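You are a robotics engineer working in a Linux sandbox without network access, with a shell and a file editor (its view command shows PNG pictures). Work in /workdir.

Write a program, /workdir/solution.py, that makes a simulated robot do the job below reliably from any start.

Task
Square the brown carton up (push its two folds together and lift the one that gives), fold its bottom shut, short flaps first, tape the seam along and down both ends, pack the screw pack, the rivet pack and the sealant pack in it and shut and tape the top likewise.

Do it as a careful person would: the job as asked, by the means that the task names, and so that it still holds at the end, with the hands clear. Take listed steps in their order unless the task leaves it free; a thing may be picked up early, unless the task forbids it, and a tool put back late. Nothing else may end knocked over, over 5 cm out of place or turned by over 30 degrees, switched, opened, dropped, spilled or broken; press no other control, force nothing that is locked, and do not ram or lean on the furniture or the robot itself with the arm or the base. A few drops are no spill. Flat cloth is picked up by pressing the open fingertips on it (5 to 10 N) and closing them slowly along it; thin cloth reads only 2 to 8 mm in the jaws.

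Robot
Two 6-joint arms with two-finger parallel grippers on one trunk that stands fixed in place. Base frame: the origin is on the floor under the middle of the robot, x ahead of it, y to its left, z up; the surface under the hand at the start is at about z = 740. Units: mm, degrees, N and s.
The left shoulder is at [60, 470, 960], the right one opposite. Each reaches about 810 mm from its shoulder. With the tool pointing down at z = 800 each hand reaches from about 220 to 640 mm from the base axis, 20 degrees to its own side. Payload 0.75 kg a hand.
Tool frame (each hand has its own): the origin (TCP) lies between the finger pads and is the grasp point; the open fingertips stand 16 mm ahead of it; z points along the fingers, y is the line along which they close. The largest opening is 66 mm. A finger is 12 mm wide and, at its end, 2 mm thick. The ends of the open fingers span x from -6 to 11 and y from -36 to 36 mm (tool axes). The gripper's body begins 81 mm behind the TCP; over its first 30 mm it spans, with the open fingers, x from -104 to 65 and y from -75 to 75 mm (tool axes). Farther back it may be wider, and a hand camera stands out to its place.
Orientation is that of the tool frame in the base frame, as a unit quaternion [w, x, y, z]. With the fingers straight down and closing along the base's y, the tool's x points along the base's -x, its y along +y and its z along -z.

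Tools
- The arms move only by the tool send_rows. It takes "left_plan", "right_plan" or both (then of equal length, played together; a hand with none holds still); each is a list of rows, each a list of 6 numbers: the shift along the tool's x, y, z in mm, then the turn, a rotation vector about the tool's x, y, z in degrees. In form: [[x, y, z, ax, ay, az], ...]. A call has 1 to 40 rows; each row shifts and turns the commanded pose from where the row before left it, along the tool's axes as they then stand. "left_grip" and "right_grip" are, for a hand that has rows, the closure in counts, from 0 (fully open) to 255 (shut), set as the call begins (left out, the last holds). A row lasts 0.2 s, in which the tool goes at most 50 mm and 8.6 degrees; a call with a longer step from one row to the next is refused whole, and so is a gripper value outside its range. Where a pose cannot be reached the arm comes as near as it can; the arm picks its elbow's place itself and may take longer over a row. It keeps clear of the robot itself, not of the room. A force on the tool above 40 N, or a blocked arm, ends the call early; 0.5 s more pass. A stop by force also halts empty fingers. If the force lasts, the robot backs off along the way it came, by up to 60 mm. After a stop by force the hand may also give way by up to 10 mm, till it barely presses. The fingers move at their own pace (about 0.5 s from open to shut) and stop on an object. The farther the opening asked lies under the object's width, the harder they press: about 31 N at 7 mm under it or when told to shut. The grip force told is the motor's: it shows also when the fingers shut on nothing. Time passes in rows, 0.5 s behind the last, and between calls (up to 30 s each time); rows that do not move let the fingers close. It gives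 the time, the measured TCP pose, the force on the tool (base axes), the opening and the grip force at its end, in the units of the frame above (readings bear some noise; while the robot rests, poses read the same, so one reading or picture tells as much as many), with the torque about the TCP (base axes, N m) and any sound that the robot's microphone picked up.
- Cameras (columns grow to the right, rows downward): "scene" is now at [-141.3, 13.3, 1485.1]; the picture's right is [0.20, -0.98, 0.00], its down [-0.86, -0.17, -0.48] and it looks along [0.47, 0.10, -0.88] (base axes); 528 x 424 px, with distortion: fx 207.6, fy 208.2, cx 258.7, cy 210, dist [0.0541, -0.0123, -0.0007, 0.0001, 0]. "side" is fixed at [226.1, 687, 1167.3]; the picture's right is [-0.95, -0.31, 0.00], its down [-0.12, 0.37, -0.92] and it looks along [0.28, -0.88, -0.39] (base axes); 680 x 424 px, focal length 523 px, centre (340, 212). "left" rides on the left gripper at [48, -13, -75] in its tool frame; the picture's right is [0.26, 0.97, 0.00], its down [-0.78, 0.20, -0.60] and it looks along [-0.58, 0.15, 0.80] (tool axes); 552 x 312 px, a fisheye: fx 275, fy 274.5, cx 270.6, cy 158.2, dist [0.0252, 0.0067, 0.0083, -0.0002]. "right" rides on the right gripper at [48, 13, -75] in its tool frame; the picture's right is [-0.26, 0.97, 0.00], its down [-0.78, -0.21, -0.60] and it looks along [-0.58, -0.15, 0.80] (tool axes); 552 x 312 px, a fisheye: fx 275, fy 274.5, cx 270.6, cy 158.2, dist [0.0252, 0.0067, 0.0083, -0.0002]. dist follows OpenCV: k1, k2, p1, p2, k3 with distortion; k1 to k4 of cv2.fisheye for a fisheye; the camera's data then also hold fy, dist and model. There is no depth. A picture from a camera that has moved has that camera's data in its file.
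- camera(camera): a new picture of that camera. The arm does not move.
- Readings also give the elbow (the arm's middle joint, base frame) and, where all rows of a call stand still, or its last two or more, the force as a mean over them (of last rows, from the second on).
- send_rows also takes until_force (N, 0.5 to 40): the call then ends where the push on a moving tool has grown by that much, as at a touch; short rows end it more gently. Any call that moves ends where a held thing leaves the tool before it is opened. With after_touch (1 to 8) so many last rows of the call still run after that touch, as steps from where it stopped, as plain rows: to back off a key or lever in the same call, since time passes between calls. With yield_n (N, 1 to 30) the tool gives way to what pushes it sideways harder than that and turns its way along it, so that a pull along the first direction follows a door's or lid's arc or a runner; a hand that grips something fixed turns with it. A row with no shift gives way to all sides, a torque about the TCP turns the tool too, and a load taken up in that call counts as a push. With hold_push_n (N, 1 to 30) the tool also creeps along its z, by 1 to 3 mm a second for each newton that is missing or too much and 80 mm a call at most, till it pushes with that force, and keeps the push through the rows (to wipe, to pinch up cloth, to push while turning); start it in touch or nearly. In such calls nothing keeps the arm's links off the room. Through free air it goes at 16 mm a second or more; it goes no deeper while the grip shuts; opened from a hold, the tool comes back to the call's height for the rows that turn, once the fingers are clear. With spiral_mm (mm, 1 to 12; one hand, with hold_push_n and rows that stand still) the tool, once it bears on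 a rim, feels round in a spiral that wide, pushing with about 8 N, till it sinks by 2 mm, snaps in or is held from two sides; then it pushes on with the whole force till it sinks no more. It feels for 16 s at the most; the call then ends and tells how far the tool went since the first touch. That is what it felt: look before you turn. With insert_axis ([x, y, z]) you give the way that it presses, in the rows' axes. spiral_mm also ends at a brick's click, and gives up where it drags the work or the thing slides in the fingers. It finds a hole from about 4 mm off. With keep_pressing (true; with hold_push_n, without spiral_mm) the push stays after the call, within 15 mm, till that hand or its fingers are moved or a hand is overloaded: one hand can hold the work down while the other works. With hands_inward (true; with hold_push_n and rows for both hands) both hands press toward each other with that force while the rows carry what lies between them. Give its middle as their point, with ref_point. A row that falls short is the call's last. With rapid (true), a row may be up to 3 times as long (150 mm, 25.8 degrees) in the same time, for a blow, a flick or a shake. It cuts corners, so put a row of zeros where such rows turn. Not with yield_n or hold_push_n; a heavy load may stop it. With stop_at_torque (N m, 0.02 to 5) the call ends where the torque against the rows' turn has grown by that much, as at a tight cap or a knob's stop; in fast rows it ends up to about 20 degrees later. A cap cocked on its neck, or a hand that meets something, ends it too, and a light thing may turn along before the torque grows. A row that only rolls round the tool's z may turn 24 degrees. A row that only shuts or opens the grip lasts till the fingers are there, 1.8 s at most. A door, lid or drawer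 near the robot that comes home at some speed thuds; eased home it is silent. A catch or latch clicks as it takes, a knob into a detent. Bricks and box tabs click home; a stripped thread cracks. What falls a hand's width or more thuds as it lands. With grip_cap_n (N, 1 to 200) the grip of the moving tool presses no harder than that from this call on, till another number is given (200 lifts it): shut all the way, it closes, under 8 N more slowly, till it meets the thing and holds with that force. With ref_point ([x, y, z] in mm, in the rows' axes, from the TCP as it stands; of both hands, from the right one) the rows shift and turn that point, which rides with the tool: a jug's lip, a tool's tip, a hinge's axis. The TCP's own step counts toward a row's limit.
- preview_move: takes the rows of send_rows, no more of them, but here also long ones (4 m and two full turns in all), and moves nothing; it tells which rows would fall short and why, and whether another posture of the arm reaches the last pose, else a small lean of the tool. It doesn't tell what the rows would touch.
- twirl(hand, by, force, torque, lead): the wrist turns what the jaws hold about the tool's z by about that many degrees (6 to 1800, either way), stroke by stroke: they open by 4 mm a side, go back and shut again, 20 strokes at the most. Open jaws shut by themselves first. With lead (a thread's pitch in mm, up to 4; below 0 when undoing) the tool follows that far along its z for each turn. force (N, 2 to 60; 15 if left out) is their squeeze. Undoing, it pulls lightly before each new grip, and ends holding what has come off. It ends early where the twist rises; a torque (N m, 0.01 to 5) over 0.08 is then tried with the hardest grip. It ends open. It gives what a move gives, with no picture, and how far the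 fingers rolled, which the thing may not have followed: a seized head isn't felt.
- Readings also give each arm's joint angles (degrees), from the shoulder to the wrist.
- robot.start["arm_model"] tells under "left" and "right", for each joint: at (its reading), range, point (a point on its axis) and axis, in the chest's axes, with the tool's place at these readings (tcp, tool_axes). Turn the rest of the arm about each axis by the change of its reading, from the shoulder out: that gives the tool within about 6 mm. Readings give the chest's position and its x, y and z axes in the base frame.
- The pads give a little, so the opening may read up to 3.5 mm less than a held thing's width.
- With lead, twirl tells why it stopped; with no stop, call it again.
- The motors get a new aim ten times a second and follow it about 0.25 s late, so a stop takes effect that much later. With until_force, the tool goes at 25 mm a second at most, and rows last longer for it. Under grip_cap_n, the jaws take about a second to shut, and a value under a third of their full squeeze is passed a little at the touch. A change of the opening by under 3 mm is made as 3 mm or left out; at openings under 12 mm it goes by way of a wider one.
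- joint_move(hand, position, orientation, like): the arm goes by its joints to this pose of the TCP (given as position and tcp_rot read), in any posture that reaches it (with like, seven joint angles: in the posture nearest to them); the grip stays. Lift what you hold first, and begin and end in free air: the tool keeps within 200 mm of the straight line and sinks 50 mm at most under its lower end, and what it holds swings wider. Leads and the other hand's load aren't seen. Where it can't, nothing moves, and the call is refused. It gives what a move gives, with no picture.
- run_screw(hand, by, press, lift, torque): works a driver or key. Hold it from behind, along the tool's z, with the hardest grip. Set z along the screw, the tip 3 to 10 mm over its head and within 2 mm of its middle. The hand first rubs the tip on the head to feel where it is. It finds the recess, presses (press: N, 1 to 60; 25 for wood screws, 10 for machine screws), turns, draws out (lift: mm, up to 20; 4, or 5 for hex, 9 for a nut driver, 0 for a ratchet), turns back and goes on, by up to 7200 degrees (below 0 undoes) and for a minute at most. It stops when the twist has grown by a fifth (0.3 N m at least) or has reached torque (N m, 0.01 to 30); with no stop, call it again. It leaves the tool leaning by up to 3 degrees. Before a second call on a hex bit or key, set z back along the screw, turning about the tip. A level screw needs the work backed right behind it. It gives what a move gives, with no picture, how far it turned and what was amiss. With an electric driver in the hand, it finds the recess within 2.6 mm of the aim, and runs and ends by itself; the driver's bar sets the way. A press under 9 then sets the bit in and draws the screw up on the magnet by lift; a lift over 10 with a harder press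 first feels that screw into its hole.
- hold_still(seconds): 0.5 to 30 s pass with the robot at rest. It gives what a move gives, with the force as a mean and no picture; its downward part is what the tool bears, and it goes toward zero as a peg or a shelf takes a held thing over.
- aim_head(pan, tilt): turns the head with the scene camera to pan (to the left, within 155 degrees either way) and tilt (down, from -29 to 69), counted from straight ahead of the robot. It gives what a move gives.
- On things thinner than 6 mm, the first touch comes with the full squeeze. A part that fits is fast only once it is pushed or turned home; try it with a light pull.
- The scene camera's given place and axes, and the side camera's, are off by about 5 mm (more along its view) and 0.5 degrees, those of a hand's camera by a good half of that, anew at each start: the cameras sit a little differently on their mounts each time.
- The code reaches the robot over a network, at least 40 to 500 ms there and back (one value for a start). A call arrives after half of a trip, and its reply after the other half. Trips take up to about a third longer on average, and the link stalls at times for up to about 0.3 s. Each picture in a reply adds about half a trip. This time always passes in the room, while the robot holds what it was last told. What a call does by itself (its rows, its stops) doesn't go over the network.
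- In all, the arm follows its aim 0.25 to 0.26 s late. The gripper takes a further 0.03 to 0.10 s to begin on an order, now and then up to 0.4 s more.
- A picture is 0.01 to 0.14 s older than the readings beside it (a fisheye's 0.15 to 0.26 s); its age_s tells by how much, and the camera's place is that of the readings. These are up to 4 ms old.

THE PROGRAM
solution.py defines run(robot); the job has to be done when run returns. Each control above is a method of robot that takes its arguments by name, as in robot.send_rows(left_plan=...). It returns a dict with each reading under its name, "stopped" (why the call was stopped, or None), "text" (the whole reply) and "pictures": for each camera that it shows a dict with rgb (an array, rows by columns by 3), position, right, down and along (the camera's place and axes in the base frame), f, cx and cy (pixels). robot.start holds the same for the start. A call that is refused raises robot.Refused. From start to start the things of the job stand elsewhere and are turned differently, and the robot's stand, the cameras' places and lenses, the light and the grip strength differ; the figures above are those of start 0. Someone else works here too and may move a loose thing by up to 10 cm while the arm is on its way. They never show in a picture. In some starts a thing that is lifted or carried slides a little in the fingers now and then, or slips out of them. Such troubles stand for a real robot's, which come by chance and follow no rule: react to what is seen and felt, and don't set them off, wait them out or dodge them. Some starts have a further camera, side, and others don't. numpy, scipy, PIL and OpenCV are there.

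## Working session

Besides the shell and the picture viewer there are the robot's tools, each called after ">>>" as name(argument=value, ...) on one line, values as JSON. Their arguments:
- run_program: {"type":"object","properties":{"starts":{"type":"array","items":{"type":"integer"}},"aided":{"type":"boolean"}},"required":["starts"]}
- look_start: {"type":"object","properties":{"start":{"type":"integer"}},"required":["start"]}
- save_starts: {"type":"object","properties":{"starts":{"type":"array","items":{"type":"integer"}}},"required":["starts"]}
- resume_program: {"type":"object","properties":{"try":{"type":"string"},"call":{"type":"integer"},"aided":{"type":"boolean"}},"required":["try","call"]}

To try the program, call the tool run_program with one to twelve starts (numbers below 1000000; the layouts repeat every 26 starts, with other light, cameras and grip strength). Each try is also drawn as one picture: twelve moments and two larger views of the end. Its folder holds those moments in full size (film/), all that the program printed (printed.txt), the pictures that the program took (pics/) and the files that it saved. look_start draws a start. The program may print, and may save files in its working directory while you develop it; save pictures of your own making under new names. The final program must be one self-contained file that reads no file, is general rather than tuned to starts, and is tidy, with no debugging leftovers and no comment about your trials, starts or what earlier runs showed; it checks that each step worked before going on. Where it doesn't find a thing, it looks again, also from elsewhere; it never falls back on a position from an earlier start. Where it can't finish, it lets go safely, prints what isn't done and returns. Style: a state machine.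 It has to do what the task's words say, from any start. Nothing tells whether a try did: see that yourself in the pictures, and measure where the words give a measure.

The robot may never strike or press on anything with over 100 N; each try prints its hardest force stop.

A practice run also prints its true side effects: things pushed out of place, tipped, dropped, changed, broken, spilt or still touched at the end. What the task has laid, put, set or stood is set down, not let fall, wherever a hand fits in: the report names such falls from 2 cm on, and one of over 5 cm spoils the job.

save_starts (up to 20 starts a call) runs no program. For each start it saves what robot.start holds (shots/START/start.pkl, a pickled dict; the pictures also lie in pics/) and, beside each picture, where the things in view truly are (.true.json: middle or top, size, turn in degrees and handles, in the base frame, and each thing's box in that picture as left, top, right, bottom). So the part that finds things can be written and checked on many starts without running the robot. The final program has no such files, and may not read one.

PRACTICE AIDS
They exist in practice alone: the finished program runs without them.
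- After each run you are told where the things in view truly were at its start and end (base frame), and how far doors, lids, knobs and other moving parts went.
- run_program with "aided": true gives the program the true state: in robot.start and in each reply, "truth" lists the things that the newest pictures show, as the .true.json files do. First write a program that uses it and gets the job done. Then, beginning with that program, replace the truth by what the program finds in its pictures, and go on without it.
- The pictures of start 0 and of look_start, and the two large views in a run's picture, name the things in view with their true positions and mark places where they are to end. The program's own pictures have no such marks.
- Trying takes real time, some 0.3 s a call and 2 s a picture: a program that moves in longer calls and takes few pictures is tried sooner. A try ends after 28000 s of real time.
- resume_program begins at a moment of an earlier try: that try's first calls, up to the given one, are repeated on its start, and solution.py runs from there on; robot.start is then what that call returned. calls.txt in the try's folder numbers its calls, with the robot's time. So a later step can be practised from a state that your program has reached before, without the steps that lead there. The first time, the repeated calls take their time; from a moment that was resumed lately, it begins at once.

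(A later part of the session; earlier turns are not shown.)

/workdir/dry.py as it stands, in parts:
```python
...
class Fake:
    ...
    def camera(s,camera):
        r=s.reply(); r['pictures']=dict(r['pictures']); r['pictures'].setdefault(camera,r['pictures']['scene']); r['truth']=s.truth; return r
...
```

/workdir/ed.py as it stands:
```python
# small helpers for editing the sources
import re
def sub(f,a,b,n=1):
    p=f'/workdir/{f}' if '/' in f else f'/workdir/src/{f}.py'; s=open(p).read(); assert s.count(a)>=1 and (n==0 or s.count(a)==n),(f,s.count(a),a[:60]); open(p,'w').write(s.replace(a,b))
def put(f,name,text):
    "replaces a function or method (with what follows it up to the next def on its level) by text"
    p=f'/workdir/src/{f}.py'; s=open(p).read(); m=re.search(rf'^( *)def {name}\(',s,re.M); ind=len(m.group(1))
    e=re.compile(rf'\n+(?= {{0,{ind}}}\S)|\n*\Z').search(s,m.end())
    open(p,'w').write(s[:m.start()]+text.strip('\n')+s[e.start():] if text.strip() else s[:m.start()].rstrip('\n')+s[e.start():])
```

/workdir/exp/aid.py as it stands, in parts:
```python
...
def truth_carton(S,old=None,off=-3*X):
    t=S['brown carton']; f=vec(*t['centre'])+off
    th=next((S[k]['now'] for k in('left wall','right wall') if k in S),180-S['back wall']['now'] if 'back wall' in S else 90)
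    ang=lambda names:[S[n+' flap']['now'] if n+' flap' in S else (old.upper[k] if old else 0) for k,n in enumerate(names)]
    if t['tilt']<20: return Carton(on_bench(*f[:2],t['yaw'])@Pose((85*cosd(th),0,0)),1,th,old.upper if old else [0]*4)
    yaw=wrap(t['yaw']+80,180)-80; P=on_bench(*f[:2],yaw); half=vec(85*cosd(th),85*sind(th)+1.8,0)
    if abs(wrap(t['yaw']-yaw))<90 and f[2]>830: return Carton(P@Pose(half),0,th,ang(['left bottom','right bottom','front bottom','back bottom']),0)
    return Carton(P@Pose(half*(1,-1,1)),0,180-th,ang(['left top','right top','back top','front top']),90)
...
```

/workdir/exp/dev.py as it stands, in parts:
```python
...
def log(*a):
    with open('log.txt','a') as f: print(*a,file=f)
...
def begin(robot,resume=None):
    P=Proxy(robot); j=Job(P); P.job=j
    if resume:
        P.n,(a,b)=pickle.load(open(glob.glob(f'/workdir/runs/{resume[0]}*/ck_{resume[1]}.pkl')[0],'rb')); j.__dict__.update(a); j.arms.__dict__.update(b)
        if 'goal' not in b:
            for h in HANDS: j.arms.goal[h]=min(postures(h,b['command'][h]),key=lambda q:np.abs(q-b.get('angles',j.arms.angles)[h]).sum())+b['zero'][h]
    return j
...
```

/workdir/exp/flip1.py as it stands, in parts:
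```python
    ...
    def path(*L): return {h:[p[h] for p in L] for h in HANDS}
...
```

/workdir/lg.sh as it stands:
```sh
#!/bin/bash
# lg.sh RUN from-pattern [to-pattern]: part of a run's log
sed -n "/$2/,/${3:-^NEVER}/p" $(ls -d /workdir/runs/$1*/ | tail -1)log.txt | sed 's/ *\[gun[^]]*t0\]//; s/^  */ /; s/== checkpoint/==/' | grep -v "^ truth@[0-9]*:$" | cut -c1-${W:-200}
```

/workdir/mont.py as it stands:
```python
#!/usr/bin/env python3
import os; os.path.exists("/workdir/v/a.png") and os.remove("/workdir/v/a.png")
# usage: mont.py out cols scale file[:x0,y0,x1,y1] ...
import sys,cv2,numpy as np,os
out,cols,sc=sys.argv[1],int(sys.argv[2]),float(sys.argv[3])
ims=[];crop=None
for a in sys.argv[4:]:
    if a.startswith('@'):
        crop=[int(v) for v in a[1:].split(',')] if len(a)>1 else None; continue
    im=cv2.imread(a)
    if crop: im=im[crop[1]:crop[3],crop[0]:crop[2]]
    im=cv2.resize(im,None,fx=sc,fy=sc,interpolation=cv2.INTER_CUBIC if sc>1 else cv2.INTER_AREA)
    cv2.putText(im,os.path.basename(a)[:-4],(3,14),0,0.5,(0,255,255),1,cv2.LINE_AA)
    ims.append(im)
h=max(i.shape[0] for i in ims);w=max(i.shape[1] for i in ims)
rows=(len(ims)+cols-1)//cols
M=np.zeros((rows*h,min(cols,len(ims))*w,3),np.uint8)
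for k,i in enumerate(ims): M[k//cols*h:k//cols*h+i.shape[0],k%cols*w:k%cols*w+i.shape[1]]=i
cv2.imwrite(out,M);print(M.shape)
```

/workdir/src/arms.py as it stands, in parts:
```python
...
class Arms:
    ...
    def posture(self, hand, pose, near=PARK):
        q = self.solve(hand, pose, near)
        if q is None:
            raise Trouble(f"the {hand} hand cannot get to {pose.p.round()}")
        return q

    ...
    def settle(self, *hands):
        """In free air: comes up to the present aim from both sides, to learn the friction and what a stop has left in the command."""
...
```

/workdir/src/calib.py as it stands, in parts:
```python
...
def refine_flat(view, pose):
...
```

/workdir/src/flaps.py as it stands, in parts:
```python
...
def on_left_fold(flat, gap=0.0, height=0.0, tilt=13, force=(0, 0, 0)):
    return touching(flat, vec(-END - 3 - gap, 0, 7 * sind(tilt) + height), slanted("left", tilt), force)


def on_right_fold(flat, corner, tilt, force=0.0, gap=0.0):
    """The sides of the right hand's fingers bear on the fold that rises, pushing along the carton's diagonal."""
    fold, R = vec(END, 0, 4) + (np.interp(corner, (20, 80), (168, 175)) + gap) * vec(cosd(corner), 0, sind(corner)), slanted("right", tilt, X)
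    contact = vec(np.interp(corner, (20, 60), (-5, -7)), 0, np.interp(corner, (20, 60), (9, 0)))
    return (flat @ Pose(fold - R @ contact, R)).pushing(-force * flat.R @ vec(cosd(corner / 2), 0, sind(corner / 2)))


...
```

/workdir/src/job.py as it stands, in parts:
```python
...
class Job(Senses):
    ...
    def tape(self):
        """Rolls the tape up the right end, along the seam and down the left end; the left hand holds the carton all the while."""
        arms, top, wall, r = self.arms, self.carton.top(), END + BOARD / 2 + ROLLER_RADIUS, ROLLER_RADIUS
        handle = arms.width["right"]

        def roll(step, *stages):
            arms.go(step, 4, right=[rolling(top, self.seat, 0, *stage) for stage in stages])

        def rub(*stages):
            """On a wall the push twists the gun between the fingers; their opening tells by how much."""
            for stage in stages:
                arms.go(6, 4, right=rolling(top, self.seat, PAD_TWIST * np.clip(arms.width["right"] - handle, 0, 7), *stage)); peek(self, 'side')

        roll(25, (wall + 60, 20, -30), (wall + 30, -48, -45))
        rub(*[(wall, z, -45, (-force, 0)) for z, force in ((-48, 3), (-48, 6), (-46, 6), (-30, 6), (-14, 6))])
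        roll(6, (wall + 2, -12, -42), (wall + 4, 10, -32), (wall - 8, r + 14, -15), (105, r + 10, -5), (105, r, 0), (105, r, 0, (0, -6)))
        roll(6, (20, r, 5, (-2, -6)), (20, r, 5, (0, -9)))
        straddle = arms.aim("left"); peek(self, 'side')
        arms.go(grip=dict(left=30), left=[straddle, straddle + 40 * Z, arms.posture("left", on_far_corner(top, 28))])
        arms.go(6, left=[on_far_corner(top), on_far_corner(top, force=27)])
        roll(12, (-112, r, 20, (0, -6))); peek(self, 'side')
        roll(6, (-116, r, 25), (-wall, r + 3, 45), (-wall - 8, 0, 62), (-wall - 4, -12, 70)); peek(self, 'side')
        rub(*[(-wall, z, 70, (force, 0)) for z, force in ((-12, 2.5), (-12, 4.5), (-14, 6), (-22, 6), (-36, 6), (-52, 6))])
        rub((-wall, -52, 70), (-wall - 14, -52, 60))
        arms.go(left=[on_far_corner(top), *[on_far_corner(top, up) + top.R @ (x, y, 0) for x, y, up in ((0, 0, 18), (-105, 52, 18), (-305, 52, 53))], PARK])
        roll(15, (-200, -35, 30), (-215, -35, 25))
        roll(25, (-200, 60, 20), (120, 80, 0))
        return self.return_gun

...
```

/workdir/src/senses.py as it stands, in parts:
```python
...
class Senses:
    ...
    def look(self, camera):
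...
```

View /workdir/v/a.png

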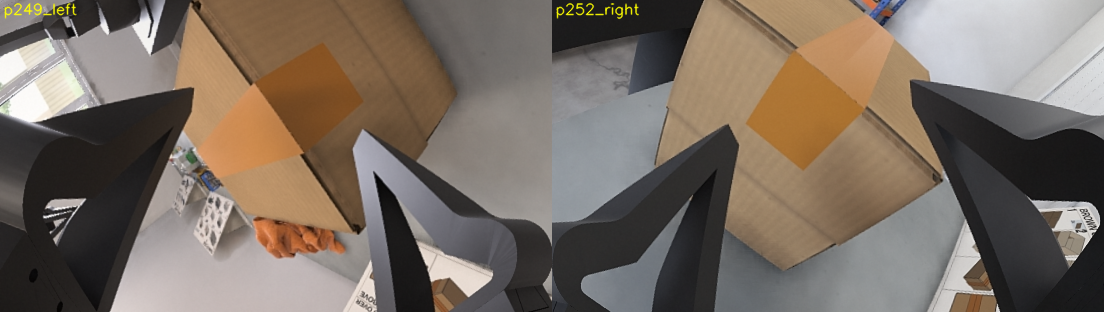

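```bash
cd /workdir
python3 - <<'E'
from ed import *
sub('job','((-48, 3), (-48, 6), (-46, 6), (-30, 6), (-14, 6))','((-50, 3), (-50, 6.5), (-38, 6.5), (-24, 6.5), (-11, 6.5))')
sub('job','(wall + 30, -48, -45)','(wall + 30, -50, -45)')
sub('job','roll(6, (wall + 2, -12, -42)','roll(6, (wall + 2, -10, -42)')
sub('job','(-14, 6), (-22, 6), (-36, 6), (-52, 6))','(-14, 6), (-28, 6), (-42, 6), (-54, 6))')
E
./lg.sh 070_start31 "-- square"; ./lg.sh 070_start28 "-- square"; ./lg.sh 070_start34 "-- square" "after squ"; ./mont.py v/a.png 3 0.8 runs/070_start31/p1{29,31,33}_s*.png runs/070_start28/p1{33,37,42}_s*.png
```

```text
-- square
#125 t251 L[405 39 831] e[-3 -1 4] a0 F[-5 6 1] w45 R[495 -405 833] e[0 0 1] a0 F[1 0 2] w44
#126 t253 L[408 36 769] e[0 -1 3] a0 F[-4 6 3] w45 R[494 -401 771] e[0 0 2] a0 F[2 1 2] w44
#127 t255 L[406 22 759] e[-5 -3 2] a1 F[-5 9 3] w45 R[492 -390 762] e[0 -1 1] a0 F[2 -1 2] w45
#128 t257 L[407 21 760] e[-4 -3 2] a0 F[-5 22 4] w45 R[492 -390 762] e[0 -1 1] a1 F[6 -20 7] w45
 truth@129: [carton 441 -101 742 y-79 t0]
#130 t262 L[405 26 758] e[-5 -1 0] a1 F[2 3 2] w45 R[488 -382 843] e[2 -22 -3] a2 F[1 -17 0] w45
 truth@131: [carton 440 -97 767 y-79 t12]
413.3464127988036 -3.855447197652893
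#132 t266 L[405 34 758] e[0 0 0] a0 F[-2 3 3] w45 R[494 -360 900] e[0 0 0] a0 F[3 1 1] w44 stopped in row 13 (right hand): the arm was blocked (hand on something outside)
File "/workdir/src/job.py", line 110, in square File "/workdir/src/job.py", line 101, in lift File "/workdir/src/arms.py", line 141, in go
!! dev.Trouble: an arm was stopped on its way
 truth@133: [carton 442 -89 782 y-78 t18] lw=5
-- square
#118 t226 L[399 31 831] e[-3 -2 3] a0 F[-4 5 1] w45 R[490 -410 833] e[-2 1 1] a0 F[2 0 2] w45
#119 t228 L[401 27 767] e[-2 -2 2] a1 F[-5 5 1] w45 R[489 -405 769] e[-3 2 0] a0 F[2 0 3] w45
#120 t230 L[406 21 763] e[1 4 5] a0 F[-8 13 11] w45 R[488 -396 761] e[-1 0 0] a0 F[2 0 3] w45
#121 t231 L[408 19 763] e[2 2 6] a0 F[-6 23 8] w45 R[488 -396 760] e[-1 0 -1] a0 F[6 -19 7] w45
 truth@122: [carton 434 -107 743 y-79 t0]
#123 t236 L[409 21 763] e[4 1 5] a1 F[3 2 6] w45 R[486 -374 845] e[3 -7 -1] a1 F[0 -8 0] w45
 truth@124: [carton 436 -108 743 y-78 t1] lw=34
415.7594401078881 12.916199647270219
#126 t249 L[408 20 763] e[3 1 5] a1 F[-3 6 9] w45 R[485 -379 833] e[-1 -2 1] a0 F[1 0 1] w45
 truth@127: [carton 434 -109 742 y-78 t0] lw=30
#128 t252 L[399 37 874] e[-2 0 -4] a0 F[0 0 -3] w45 R[490 -389 959] e[2 0 -1] a0 F[1 1 -3] w45
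#129 t256 L[374 470 1174] e[0 0 -1] a0 F[4 0 3] w45 R[376 -471 1177] e[2 -1 2] a0 F[0 0 -3] w45
 truth@130: [carton 434 -109 742 y-78 t0]
 carton [446 -181] y-78 c28 moved [7 1 0] fit 0.92 err [-1 0 0 0]
== 131 after square
-- stand
#132 t262 R[318 -275 937] e[0 0 1] a0 F[2 1 2] w50
#133 t265 R[316 -274 833] e[-2 0 -1] a0 F[1 1 2] w50
 truth@134: [carton 434 -109 742 y-78 t0] lw=29
#135 t268 R[379 -260 825] e[0 2 1] a1 F[-3 -2 4] w50
 truth@136: [carton 434 -109 742 y-78 t0] lw=29
#137 t270 R[380 -259 825] e[2 2 1] a1 F[-2 0 1] w3
 truth@138: Kbf=-8 [carton 433 -103 746 y-80 t3] lw=22
#139 t276 R[484 -206 978] e[1 -1 2] a1 F[-8 -4 -3] w2
#140 t278 R[483 -207 960] e[0 -2 1] a0 F[1 0 2] w2
#141 t280 R[483 -207 960] e[1 -2 1] a0 F[0 0 0] w40
#142 t285 R[376 -469 1174] e[2 1 0] a0 F[5 1 3] w40
 truth@143: [carton 331 -155 876 y-75 t90]
File "/workdir/src/job.py", line 136, in stand File "/workdir/src/senses.py", line 66, in see_carton
!! dev.Trouble: the carton is not as it should be
 truth@144: [carton 331 -155 876 y-75 t90]
-- square
#117 t224 L[420 35 831] e[0 1 4] a1 F[-6 6 0] w46 R[487 -415 836] e[-2 0 4] a1 F[1 1 2] w45
#118 t226 L[423 32 769] e[2 2 3] a0 F[-4 5 2] w46 R[489 -414 769] e[1 -3 0] a1 F[1 -1 1] w45
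#119 t228 L[430 23 764] e[8 6 6] a1 F[-6 14 12] w46 R[487 -399 760] e[0 0 -1] a0 F[2 0 0] w45
#120 t230 L[429 20 764] e[6 2 6] a0 F[-8 25 8] w46 R[486 -399 759] e[-1 0 -1] a0 F[5 -18 2] w45
#122 t236 L[427 21 765] e[6 1 6] a1 F[2 5 6] w46 R[482 -377 845] e[0 -6 -1] a0 F[-1 -8 0] w45
 truth@123: lw=34
415.73640567658555 14.62248973472282
#125 t248 L[428 20 765] e[6 1 7] a1 F[-6 7 9] w46 R[486 -381 834] e[2 -2 2] a1 F[0 0 2] w45
 truth@126: lw=31
#127 t251 L[420 39 871] e[1 2 -6] a1 F[0 0 -3] w46 R[487 -394 960] e[1 -1 0] a0 F[-1 -1 -3] w45
#128 t255 L[375 470 1173] e[1 0 -1] a1 F[3 -1 3] w46 R[373 -473 1175] e[-1 -3 0] a0 F[0 0 -2] w45
 carton [450 -184] y-80 c28 moved [7 -3 1] fit 0.98
== 130 after square[ WARN:0@0.034] global loadsave.cpp:275 findDecoder imread_('runs/070_start28/p133_s*.png'): can't open/read file: check file path/integrity
Traceback (most recent call last):
  File "/workdir/./mont.py", line 12, in <module>
    im=cv2.resize(im,None,fx=sc,fy=sc,interpolation=cv2.INTER_CUBIC if sc>1 else cv2.INTER_AREA)
cv2.error: OpenCV(4.12.0) /io/opencv/modules/imgproc/src/resize.cpp:4208: error: (-215:Assertion failed) !ssize.empty() in function 'resize'
```

```bash
cd /workdir; ./mont.py v/a.png 3 0.8 runs/070_start31/p1{29,31}_s*.png runs/070_start28/p1{24,36,38,43}_s*.png
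```

```text
(678, 1632, 3)
```

View /workdir/v/a.png

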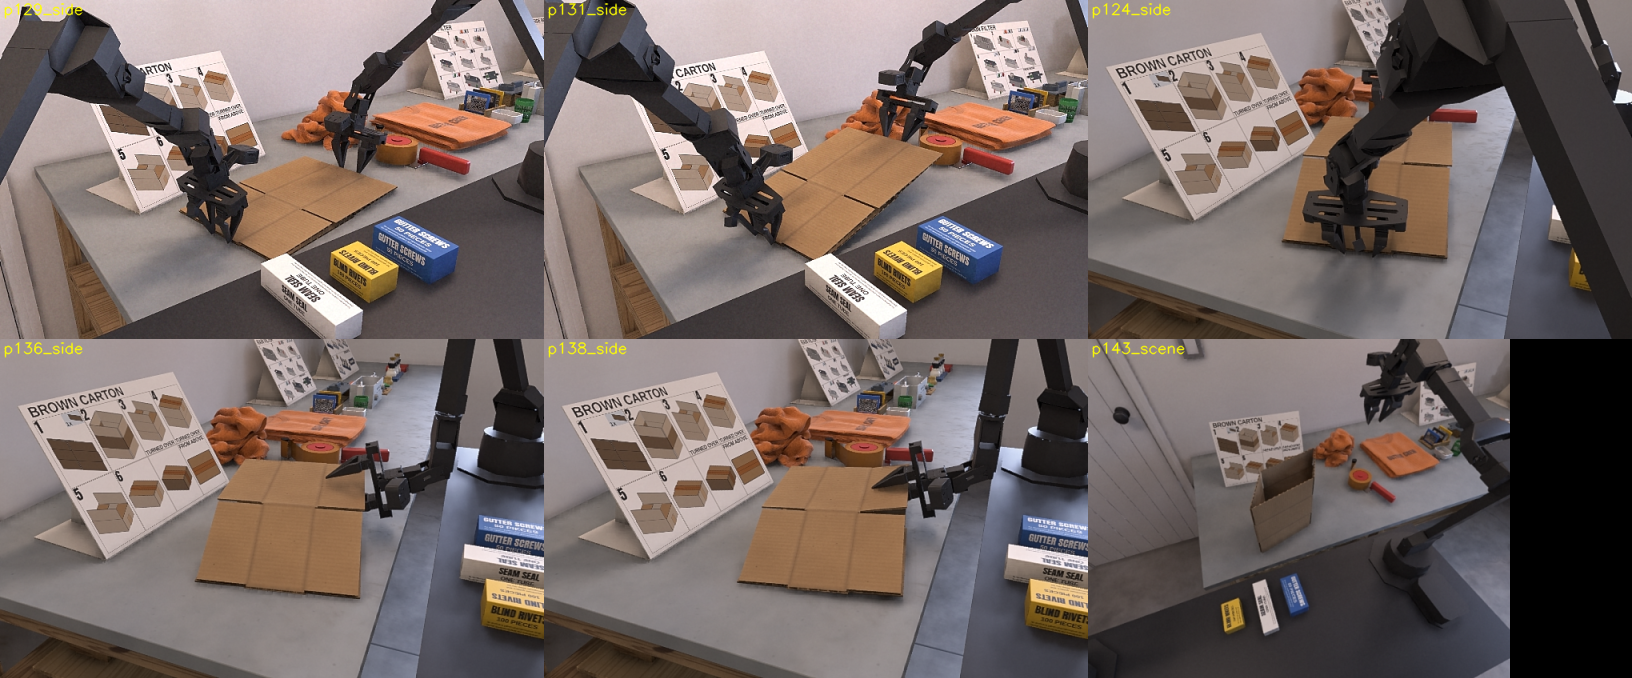

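```bash
cd /workdir && cat > exp/sq_test.py <<'E'
from aid import *
def test(j):
    arms, flat = j.arms, j.flat; j.robot.quiet=True
    beside = lambda gap, height,lt=13,rt=11: dict(left=on_left_fold(flat, gap, height,lt), right=on_right_fold(flat, 3, rt, gap=gap) + height * Z)
    arms.go(grip=dict(left=45, right=45), **{h: arms.posture(h, pose) for h, pose in beside(16, 70).items()})
    arms.settle(*HANDS)
    for lt,rt in ((13,11),(8,11),(3,11),(8,7),(8,15),(18,11),(13,11)):
        flat=j.flat=refine_flat(j.look('scene'),flat)
        arms.go(15, **beside(12, 8,lt,rt))
        arms.go(4, left=[on_left_fold(flat, 12, tilt=lt,force=-6 * Z), on_left_fold(flat, tilt=lt,force=3 * X - 6 * Z)], right=[beside(g, 0,lt,rt)["right"] for g in (12, 0)])
        def lift(step,*stages): arms.go(step, left=[on_left_fold(flat, tilt=lt, force=f * X - 6 * Z) for c, f in stages], right=[on_right_fold(flat, c,rt,f) for c,f in stages])
        o=f'{lt} {rt}:'
        for f in (9,13,18,24):
            lift(4,(3,f/2),(3,f),(3,f),(8,f),(13,f))
            j.robot.camera(camera='side' if SIDE_CAM else 'scene'); S=j.robot.seen; c=truth_carton(S).corner if 'brown carton' in S else -1; t=S.get('brown carton',{}).get('tilt')
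            o+=f' F{f}: c{c:.0f} t{t} Fy{arms.force["left"][1]:.0f}/{arms.force["right"][1]:.0f} zL{arms.at("left").p[2]:.0f};'
            lift(4,(13,5),(3,3),(3,0))
            if 8<c<80: break
        log(o); arms.go(15, **beside(12, 8,lt,rt))
SIDE_CAM=True
E
cat > solution.py <<'E'
import sys; sys.path.insert(0,'/workdir/exp')
from sq_test import *
def run(robot):
    test(begin(robot,('070_start31',124)))
E
```

```text
(no output)
```

>>> resume_program(try="070_start31", call=124, aided=true)

```text
start 31: the program crashed; ended at 279 s after 14 calls; force stops 0; side effects: parcel is still touched; parcel right is still touched; parcel screws is still touched; parcel rivets is still touched; parcel sealant is still touched; picture: runs/080_start31/film.png
truly, at the start (base frame, mm): brown carton middle [507.0, -209.0, 742.0], turned -95.0 degrees; screw pack middle [311.0, 74.0, 760.0], turned 59.0 degrees; brown carton inside top [462.0, -205.0, 828.0], turned -95.0 degrees; rivet pack middle [382.0, 189.0, 758.0], turned -88.0 degrees; sealant pack middle [483.0, 64.0, 757.0], turned -86.0 degrees; brown carton left bottom flap middle [420.0, -166.0, 749.0], turned to 0.0 degrees (shut 90.0, open 0.0); brown carton front bottom flap middle [413.0, -201.0, 742.0], turned to 0.0 degrees (shut 90.0, open 0.0); brown carton left wall middle [510.0, -174.0, 749.0], turned to 2.0 degrees (shut 90.0, open 0.0); brown carton back bottom flap middle [399.0, -370.0, 752.0], turned to 0.0 degrees (shut 90.0, open 0.0); brown carton back wall middle [493.0, -378.0, 752.0], turned to 178.0 degrees (shut 90.0, open 0.0); brown carton right bottom flap middle [400.0, -406.0, 745.0], turned to -0.0 degrees (shut 90.0, open 0.0); brown carton left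 top flap middle [599.0, -181.0, 749.0], turned to 0.0 degrees (shut 90.0, open 0.0); brown carton front top flap middle [600.0, -216.0, 742.0], turned to 0.0 degrees (shut 90.0, open 0.0); brown carton back top flap middle [586.0, -386.0, 752.0], turned to 0.0 degrees (shut 90.0, open 0.0); carton leaflet middle [744.0, -62.0, 873.0], turned -72.0 degrees; red tape gun middle [459.0, -568.0, 769.0], turned 3.0 degrees
truly, at the end (base frame, mm): brown carton middle [433.0, -101.0, 744.0], turned -79.0 degrees; screw pack middle [77.0, -90.0, 853.0], turned 89.0 degrees; brown carton inside top [389.0, -110.0, 830.0], turned -79.0 degrees; rivet pack middle [81.0, 1.0, 851.0], turned -90.0 degrees; sealant pack middle [83.0, 90.0, 850.0], turned -90.0 degrees; brown carton left wall middle [426.0, -66.0, 751.0], turned to 2.0 degrees (shut 90.0, open 0.0); brown carton right wall middle [471.0, -302.0, 743.0], turned to 2.0 degrees (shut 90.0, open 0.0); brown carton left top flap middle [515.0, -49.0, 751.0], turned to -0.1 degrees (shut 90.0, open 0.0); brown carton right top flap middle [559.0, -285.0, 744.0], turned to 0.3 degrees (shut 90.0, open 0.0); brown carton back wall middle [465.0, -268.0, 751.0], turned to 178.0 degrees (shut 90.0, open 0.0); brown carton left bottom flap middle [338.0, -83.0, 751.0], turned to 0.1 degrees (shut 90.0, open 0.0); brown carton right bottom flap middle [383.0, -319.0, 743.0], turned to 0.0 degrees (shut 90.0, open 0.0); brown carton back top flap middle [557.0, -250.0, 751.0], turned to 0.0 degrees (shut 90.0, open 0.0); brown carton front top flap middle [525.0, -83.0, 744.0], turned to 0.4 degrees (shut 90.0, open 0.0); brown carton back bottom flap middle [372.0, -285.0, 751.0], turned to 0.0 degrees (shut 90.0, open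 0.0); brown carton front bottom flap middle [341.0, -118.0, 744.0], turned to 0.1 degrees (shut 90.0, open 0.0)
truly, parts that move: brown carton left bottom flap turns from 90 (shut) to 0 (open) degrees: 0 at the start, 0 to 0.1 on the way, 0.1 at the end; brown carton front bottom flap turns from 90 (shut) to 0 (open) degrees: 0 at the start, 0 to 0.1 on the way, 0.1 at the end; brown carton left wall turns from 90 (shut) to 0 (open) degrees: 2 at the start, 2 to 7.7 on the way, 2 at the end; brown carton back bottom flap turns from 90 (shut) to 0 (open) degrees: 0 at the start, 0 to 0 on the way, 0 at the end; brown carton back wall turns from 90 (shut) to 0 (open) degrees: 178 at the start, 172.3 to 178 on the way, 178 at the end; brown carton right bottom flap turns from 90 (shut) to 0 (open) degrees: -0 at the start, -0 to -0 on the way, 0 at the end; brown carton left top flap turns from 90 (shut) to 0 (open) degrees: 0 at the start, -0.1 to 0 on the way, -0.1 at the end; brown carton front top flap turns from 90 (shut) to 0 (open) degrees: 0 at the start, 0 to 0.5 on the way, 0.4 at the end
Traceback (most recent call last):
  File "solution.py", line 4, in run
    test(begin(robot,('070_start31',124)))
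    ~~~~^^^^^^^^^^^^^^^^^^^^^^^^^^^^^^^^^^
  File "/workdir/exp/sq_test.py", line 14, in test
    lift(4,(3,f/2),(3,f),(3,f),(8,f),(13,f))
    ~~~~^^^^^^^^^^^^^^^^^^^^^^^^^^^^^^^^^^^^
  File "/workdir/exp/sq_test.py", line 11, in lift
    def lift(step,*stages): arms.go(step, left=[on_left_fold(flat, tilt=lt, force=f * X - 6 * Z) for c, f in stages], right=[on_right_fold(flat, c,rt,f) for c,f in stages])
                            ~~~~~~~^^^^^^^^^^^^^^^^^^^^^^^^^^^^^^^^^^^^^^^^^^^^^^^^^^^^^^^^^^^^^^^^^^^^^^^^^^^^^^^^^^^^^^^^^^^^^^^^^^^^^^^^^^^^^^^^^^^^^^^^^^^^^^^^^^^^^^^^^
  File "/workdir/src/arms.py", line 146, in go
    raise Trouble("an arm was stopped on its way")
dev.Trouble: an arm was stopped on its way
```

```bash
cd /workdir && cat runs/080*/log.txt | cut -c1-220
```

```text
#138 t279 L[408 24 758] e[0 0 0] a0 F[0 0 0] w45 R[487 -389 763] e[0 0 0] a0 F[-1 0 0] w44 stopped in row 11 (right hand): the arm was blocked (hand on something outside)
```

```bash
cd /workdir && sed -i 's/(9,13,18,24)/(9,13,18)/' exp/sq_test.py
```

```text
(no output)
```

>>> resume_program(try="070_start31", call=124, aided=true)

```text
start 31: the program ran to its end; ended at 430 s after 92 calls; force stops 0; side effects: parcel back is still touched; parcel screws is still touched; parcel rivets is still touched; parcel sealant is still touched; picture: runs/081_start31/film.png
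truly, at the start (base frame, mm): brown carton middle [507.0, -209.0, 742.0], turned -95.0 degrees; screw pack middle [311.0, 74.0, 760.0], turned 59.0 degrees; brown carton inside top [462.0, -205.0, 828.0], turned -95.0 degrees; rivet pack middle [382.0, 189.0, 758.0], turned -88.0 degrees; sealant pack middle [483.0, 64.0, 757.0], turned -86.0 degrees; brown carton left bottom flap middle [420.0, -166.0, 749.0], turned to 0.0 degrees (shut 90.0, open 0.0); brown carton front bottom flap middle [413.0, -201.0, 742.0], turned to 0.0 degrees (shut 90.0, open 0.0); brown carton left wall middle [510.0, -174.0, 749.0], turned to 2.0 degrees (shut 90.0, open 0.0); brown carton back bottom flap middle [399.0, -370.0, 752.0], turned to 0.0 degrees (shut 90.0, open 0.0); brown carton back wall middle [493.0, -378.0, 752.0], turned to 178.0 degrees (shut 90.0, open 0.0); brown carton right bottom flap middle [400.0, -406.0, 745.0], turned to -0.0 degrees (shut 90.0, open 0.0); brown carton left top flap middle [599.0, -181.0, 749.0], turned to 0.0 degrees (shut 90.0, open 0.0); brown carton front top flap middle [600.0, -216.0, 742.0], turned to 0.0 degrees (shut 90.0, open 0.0); brown carton back top flap middle [586.0, -386.0, 752.0], turned to 0.0 degrees (shut 90.0, open 0.0); carton leaflet middle [744.0, -62.0, 873.0], turned -72.0 degrees; red tape gun middle [459.0, -568.0, 769.0], turned 3.0 degrees
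truly, at the end (base frame, mm): brown carton middle [424.0, -165.0, 744.0], turned -72.0 degrees; screw pack middle [77.0, -90.0, 853.0], turned 89.0 degrees; brown carton inside top [382.0, -180.0, 830.0], turned -72.0 degrees; rivet pack middle [81.0, 1.0, 851.0], turned -90.0 degrees; sealant pack middle [83.0, 90.0, 850.0], turned -90.0 degrees; brown carton right wall middle [486.0, -360.0, 743.0], turned to 2.0 degrees (shut 90.0, open 0.0); brown carton back wall middle [476.0, -327.0, 751.0], turned to 178.0 degrees (shut 90.0, open 0.0); brown carton right bottom flap middle [401.0, -387.0, 743.0], turned to 0.1 degrees (shut 90.0, open 0.0); brown carton right top flap middle [572.0, -332.0, 744.0], turned to 0.2 degrees (shut 90.0, open 0.0); red tape gun middle [459.0, -568.0, 769.0], turned 3.0 degrees; brown carton left wall middle [413.0, -131.0, 751.0], turned to 2.0 degrees (shut 90.0, open 0.0); brown carton back bottom flap middle [386.0, -355.0, 751.0], turned to 0.2 degrees (shut 90.0, open 0.0); brown carton back top flap middle [565.0, -298.0, 751.0], turned to 0.1 degrees (shut 90.0, open 0.0); brown carton left top flap middle [499.0, -104.0, 751.0], turned to -0.4 degrees (shut 90.0, open 0.0); brown carton left bottom flap middle [327.0, -159.0, 751.0], turned to 0.2 degrees (shut 90.0, open 0.0); brown carton front top flap middle [513.0, -136.0, 744.0], turned to 0.6 degrees (shut 90.0, open 0.0)
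truly, parts that move: brown carton left bottom flap turns from 90 (shut) to 0 (open) degrees: 0 at the start, 0 to 0.2 on the way, 0.2 at the end; brown carton front bottom flap turns from 90 (shut) to 0 (open) degrees: 0 at the start, 0 to 0.2 on the way, 0.1 at the end; brown carton left wall turns from 90 (shut) to 0 (open) degrees: 2 at the start, 2 to 9.5 on the way, 2 at the end; brown carton back bottom flap turns from 90 (shut) to 0 (open) degrees: 0 at the start, 0 to 0.2 on the way, 0.2 at the end; brown carton back wall turns from 90 (shut) to 0 (open) degrees: 178 at the start, 170.5 to 178 on the way, 178 at the end; brown carton right bottom flap turns from 90 (shut) to 0 (open) degrees: -0 at the start, -0.1 to 0.1 on the way, 0.1 at the end; brown carton left top flap turns from 90 (shut) to 0 (open) degrees: 0 at the start, -0.6 to 0 on the way, -0.4 at the end; brown carton front top flap turns from 90 (shut) to 0 (open) degrees: 0 at the start, 0 to 1 on the way, 0.6 at the end
```

```bash
cd /workdir && cat runs/081*/log.txt | cut -c1-220
```

```text
13 11: F9: c2 t3 Fy13/-10 zL758; F13: c2 t3 Fy15/-12 zL758; F18: c10 t1 Fy19/-18 zL758;
8 11: F9: c2 t3 Fy16/-8 zL757; F13: c2 t3 Fy19/-13 zL757; F18: c2 t3 Fy15/-18 zL757;
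3 11: F9: c2 t3 Fy14/-8 zL756; F13: c2 t3 Fy20/-11 zL756; F18: c2 t3 Fy23/-17 zL756;
8 7: F9: c2 t3 Fy18/-8 zL757; F13: c2 t3 Fy17/-12 zL757; F18: c2 t3 Fy18/-18 zL757;
8 15: F9: c2 t3 Fy15/-8 zL757; F13: c2 t3 Fy18/-13 zL757; F18: c2 t3 Fy20/-17 zL757;
18 11: F9: c2 t2 Fy16/-8 zL758; F13: c2 t2 Fy3/0 zL764; F18: c2 t0 Fy3/1 zL762;
13 11: F9: c2 t3 Fy14/-8 zL758; F13: c2 t3 Fy13/-12 zL758; F18: c2 t1 Fy6/0 zL764;
```

```bash
cd /workdir && ls && wc -l src/*.py && cat src/ORDER && cat whole.py && cat solution.py | head -50
```

```text
brief.py
dry.py
ed.py
exp
jerr.py
last.sh
lg.sh
mont.py
pics
push.py
roller.py
runs
shots
solution.py
src
src_bak7
src_bak8
src_bak9
start0
summ.py
touch.py
v
whole.py
  178 src/arms.py
  138 src/base.py
  178 src/calib.py
  113 src/fit.py
  115 src/flaps.py
  317 src/job.py
  117 src/senses.py
  110 src/shapes.py
   84 src/view.py
 1350 total
base arms view shapes calib fit flaps senses job
import sys; sys.path.insert(0,'/workdir/exp')
from aid import *
def run(robot):
    j=begin(robot)
    play(j,'survey')
import sys; sys.path.insert(0,'/workdir/exp')
from sq_test import *
def run(robot):
    test(begin(robot,('070_start31',124)))
```

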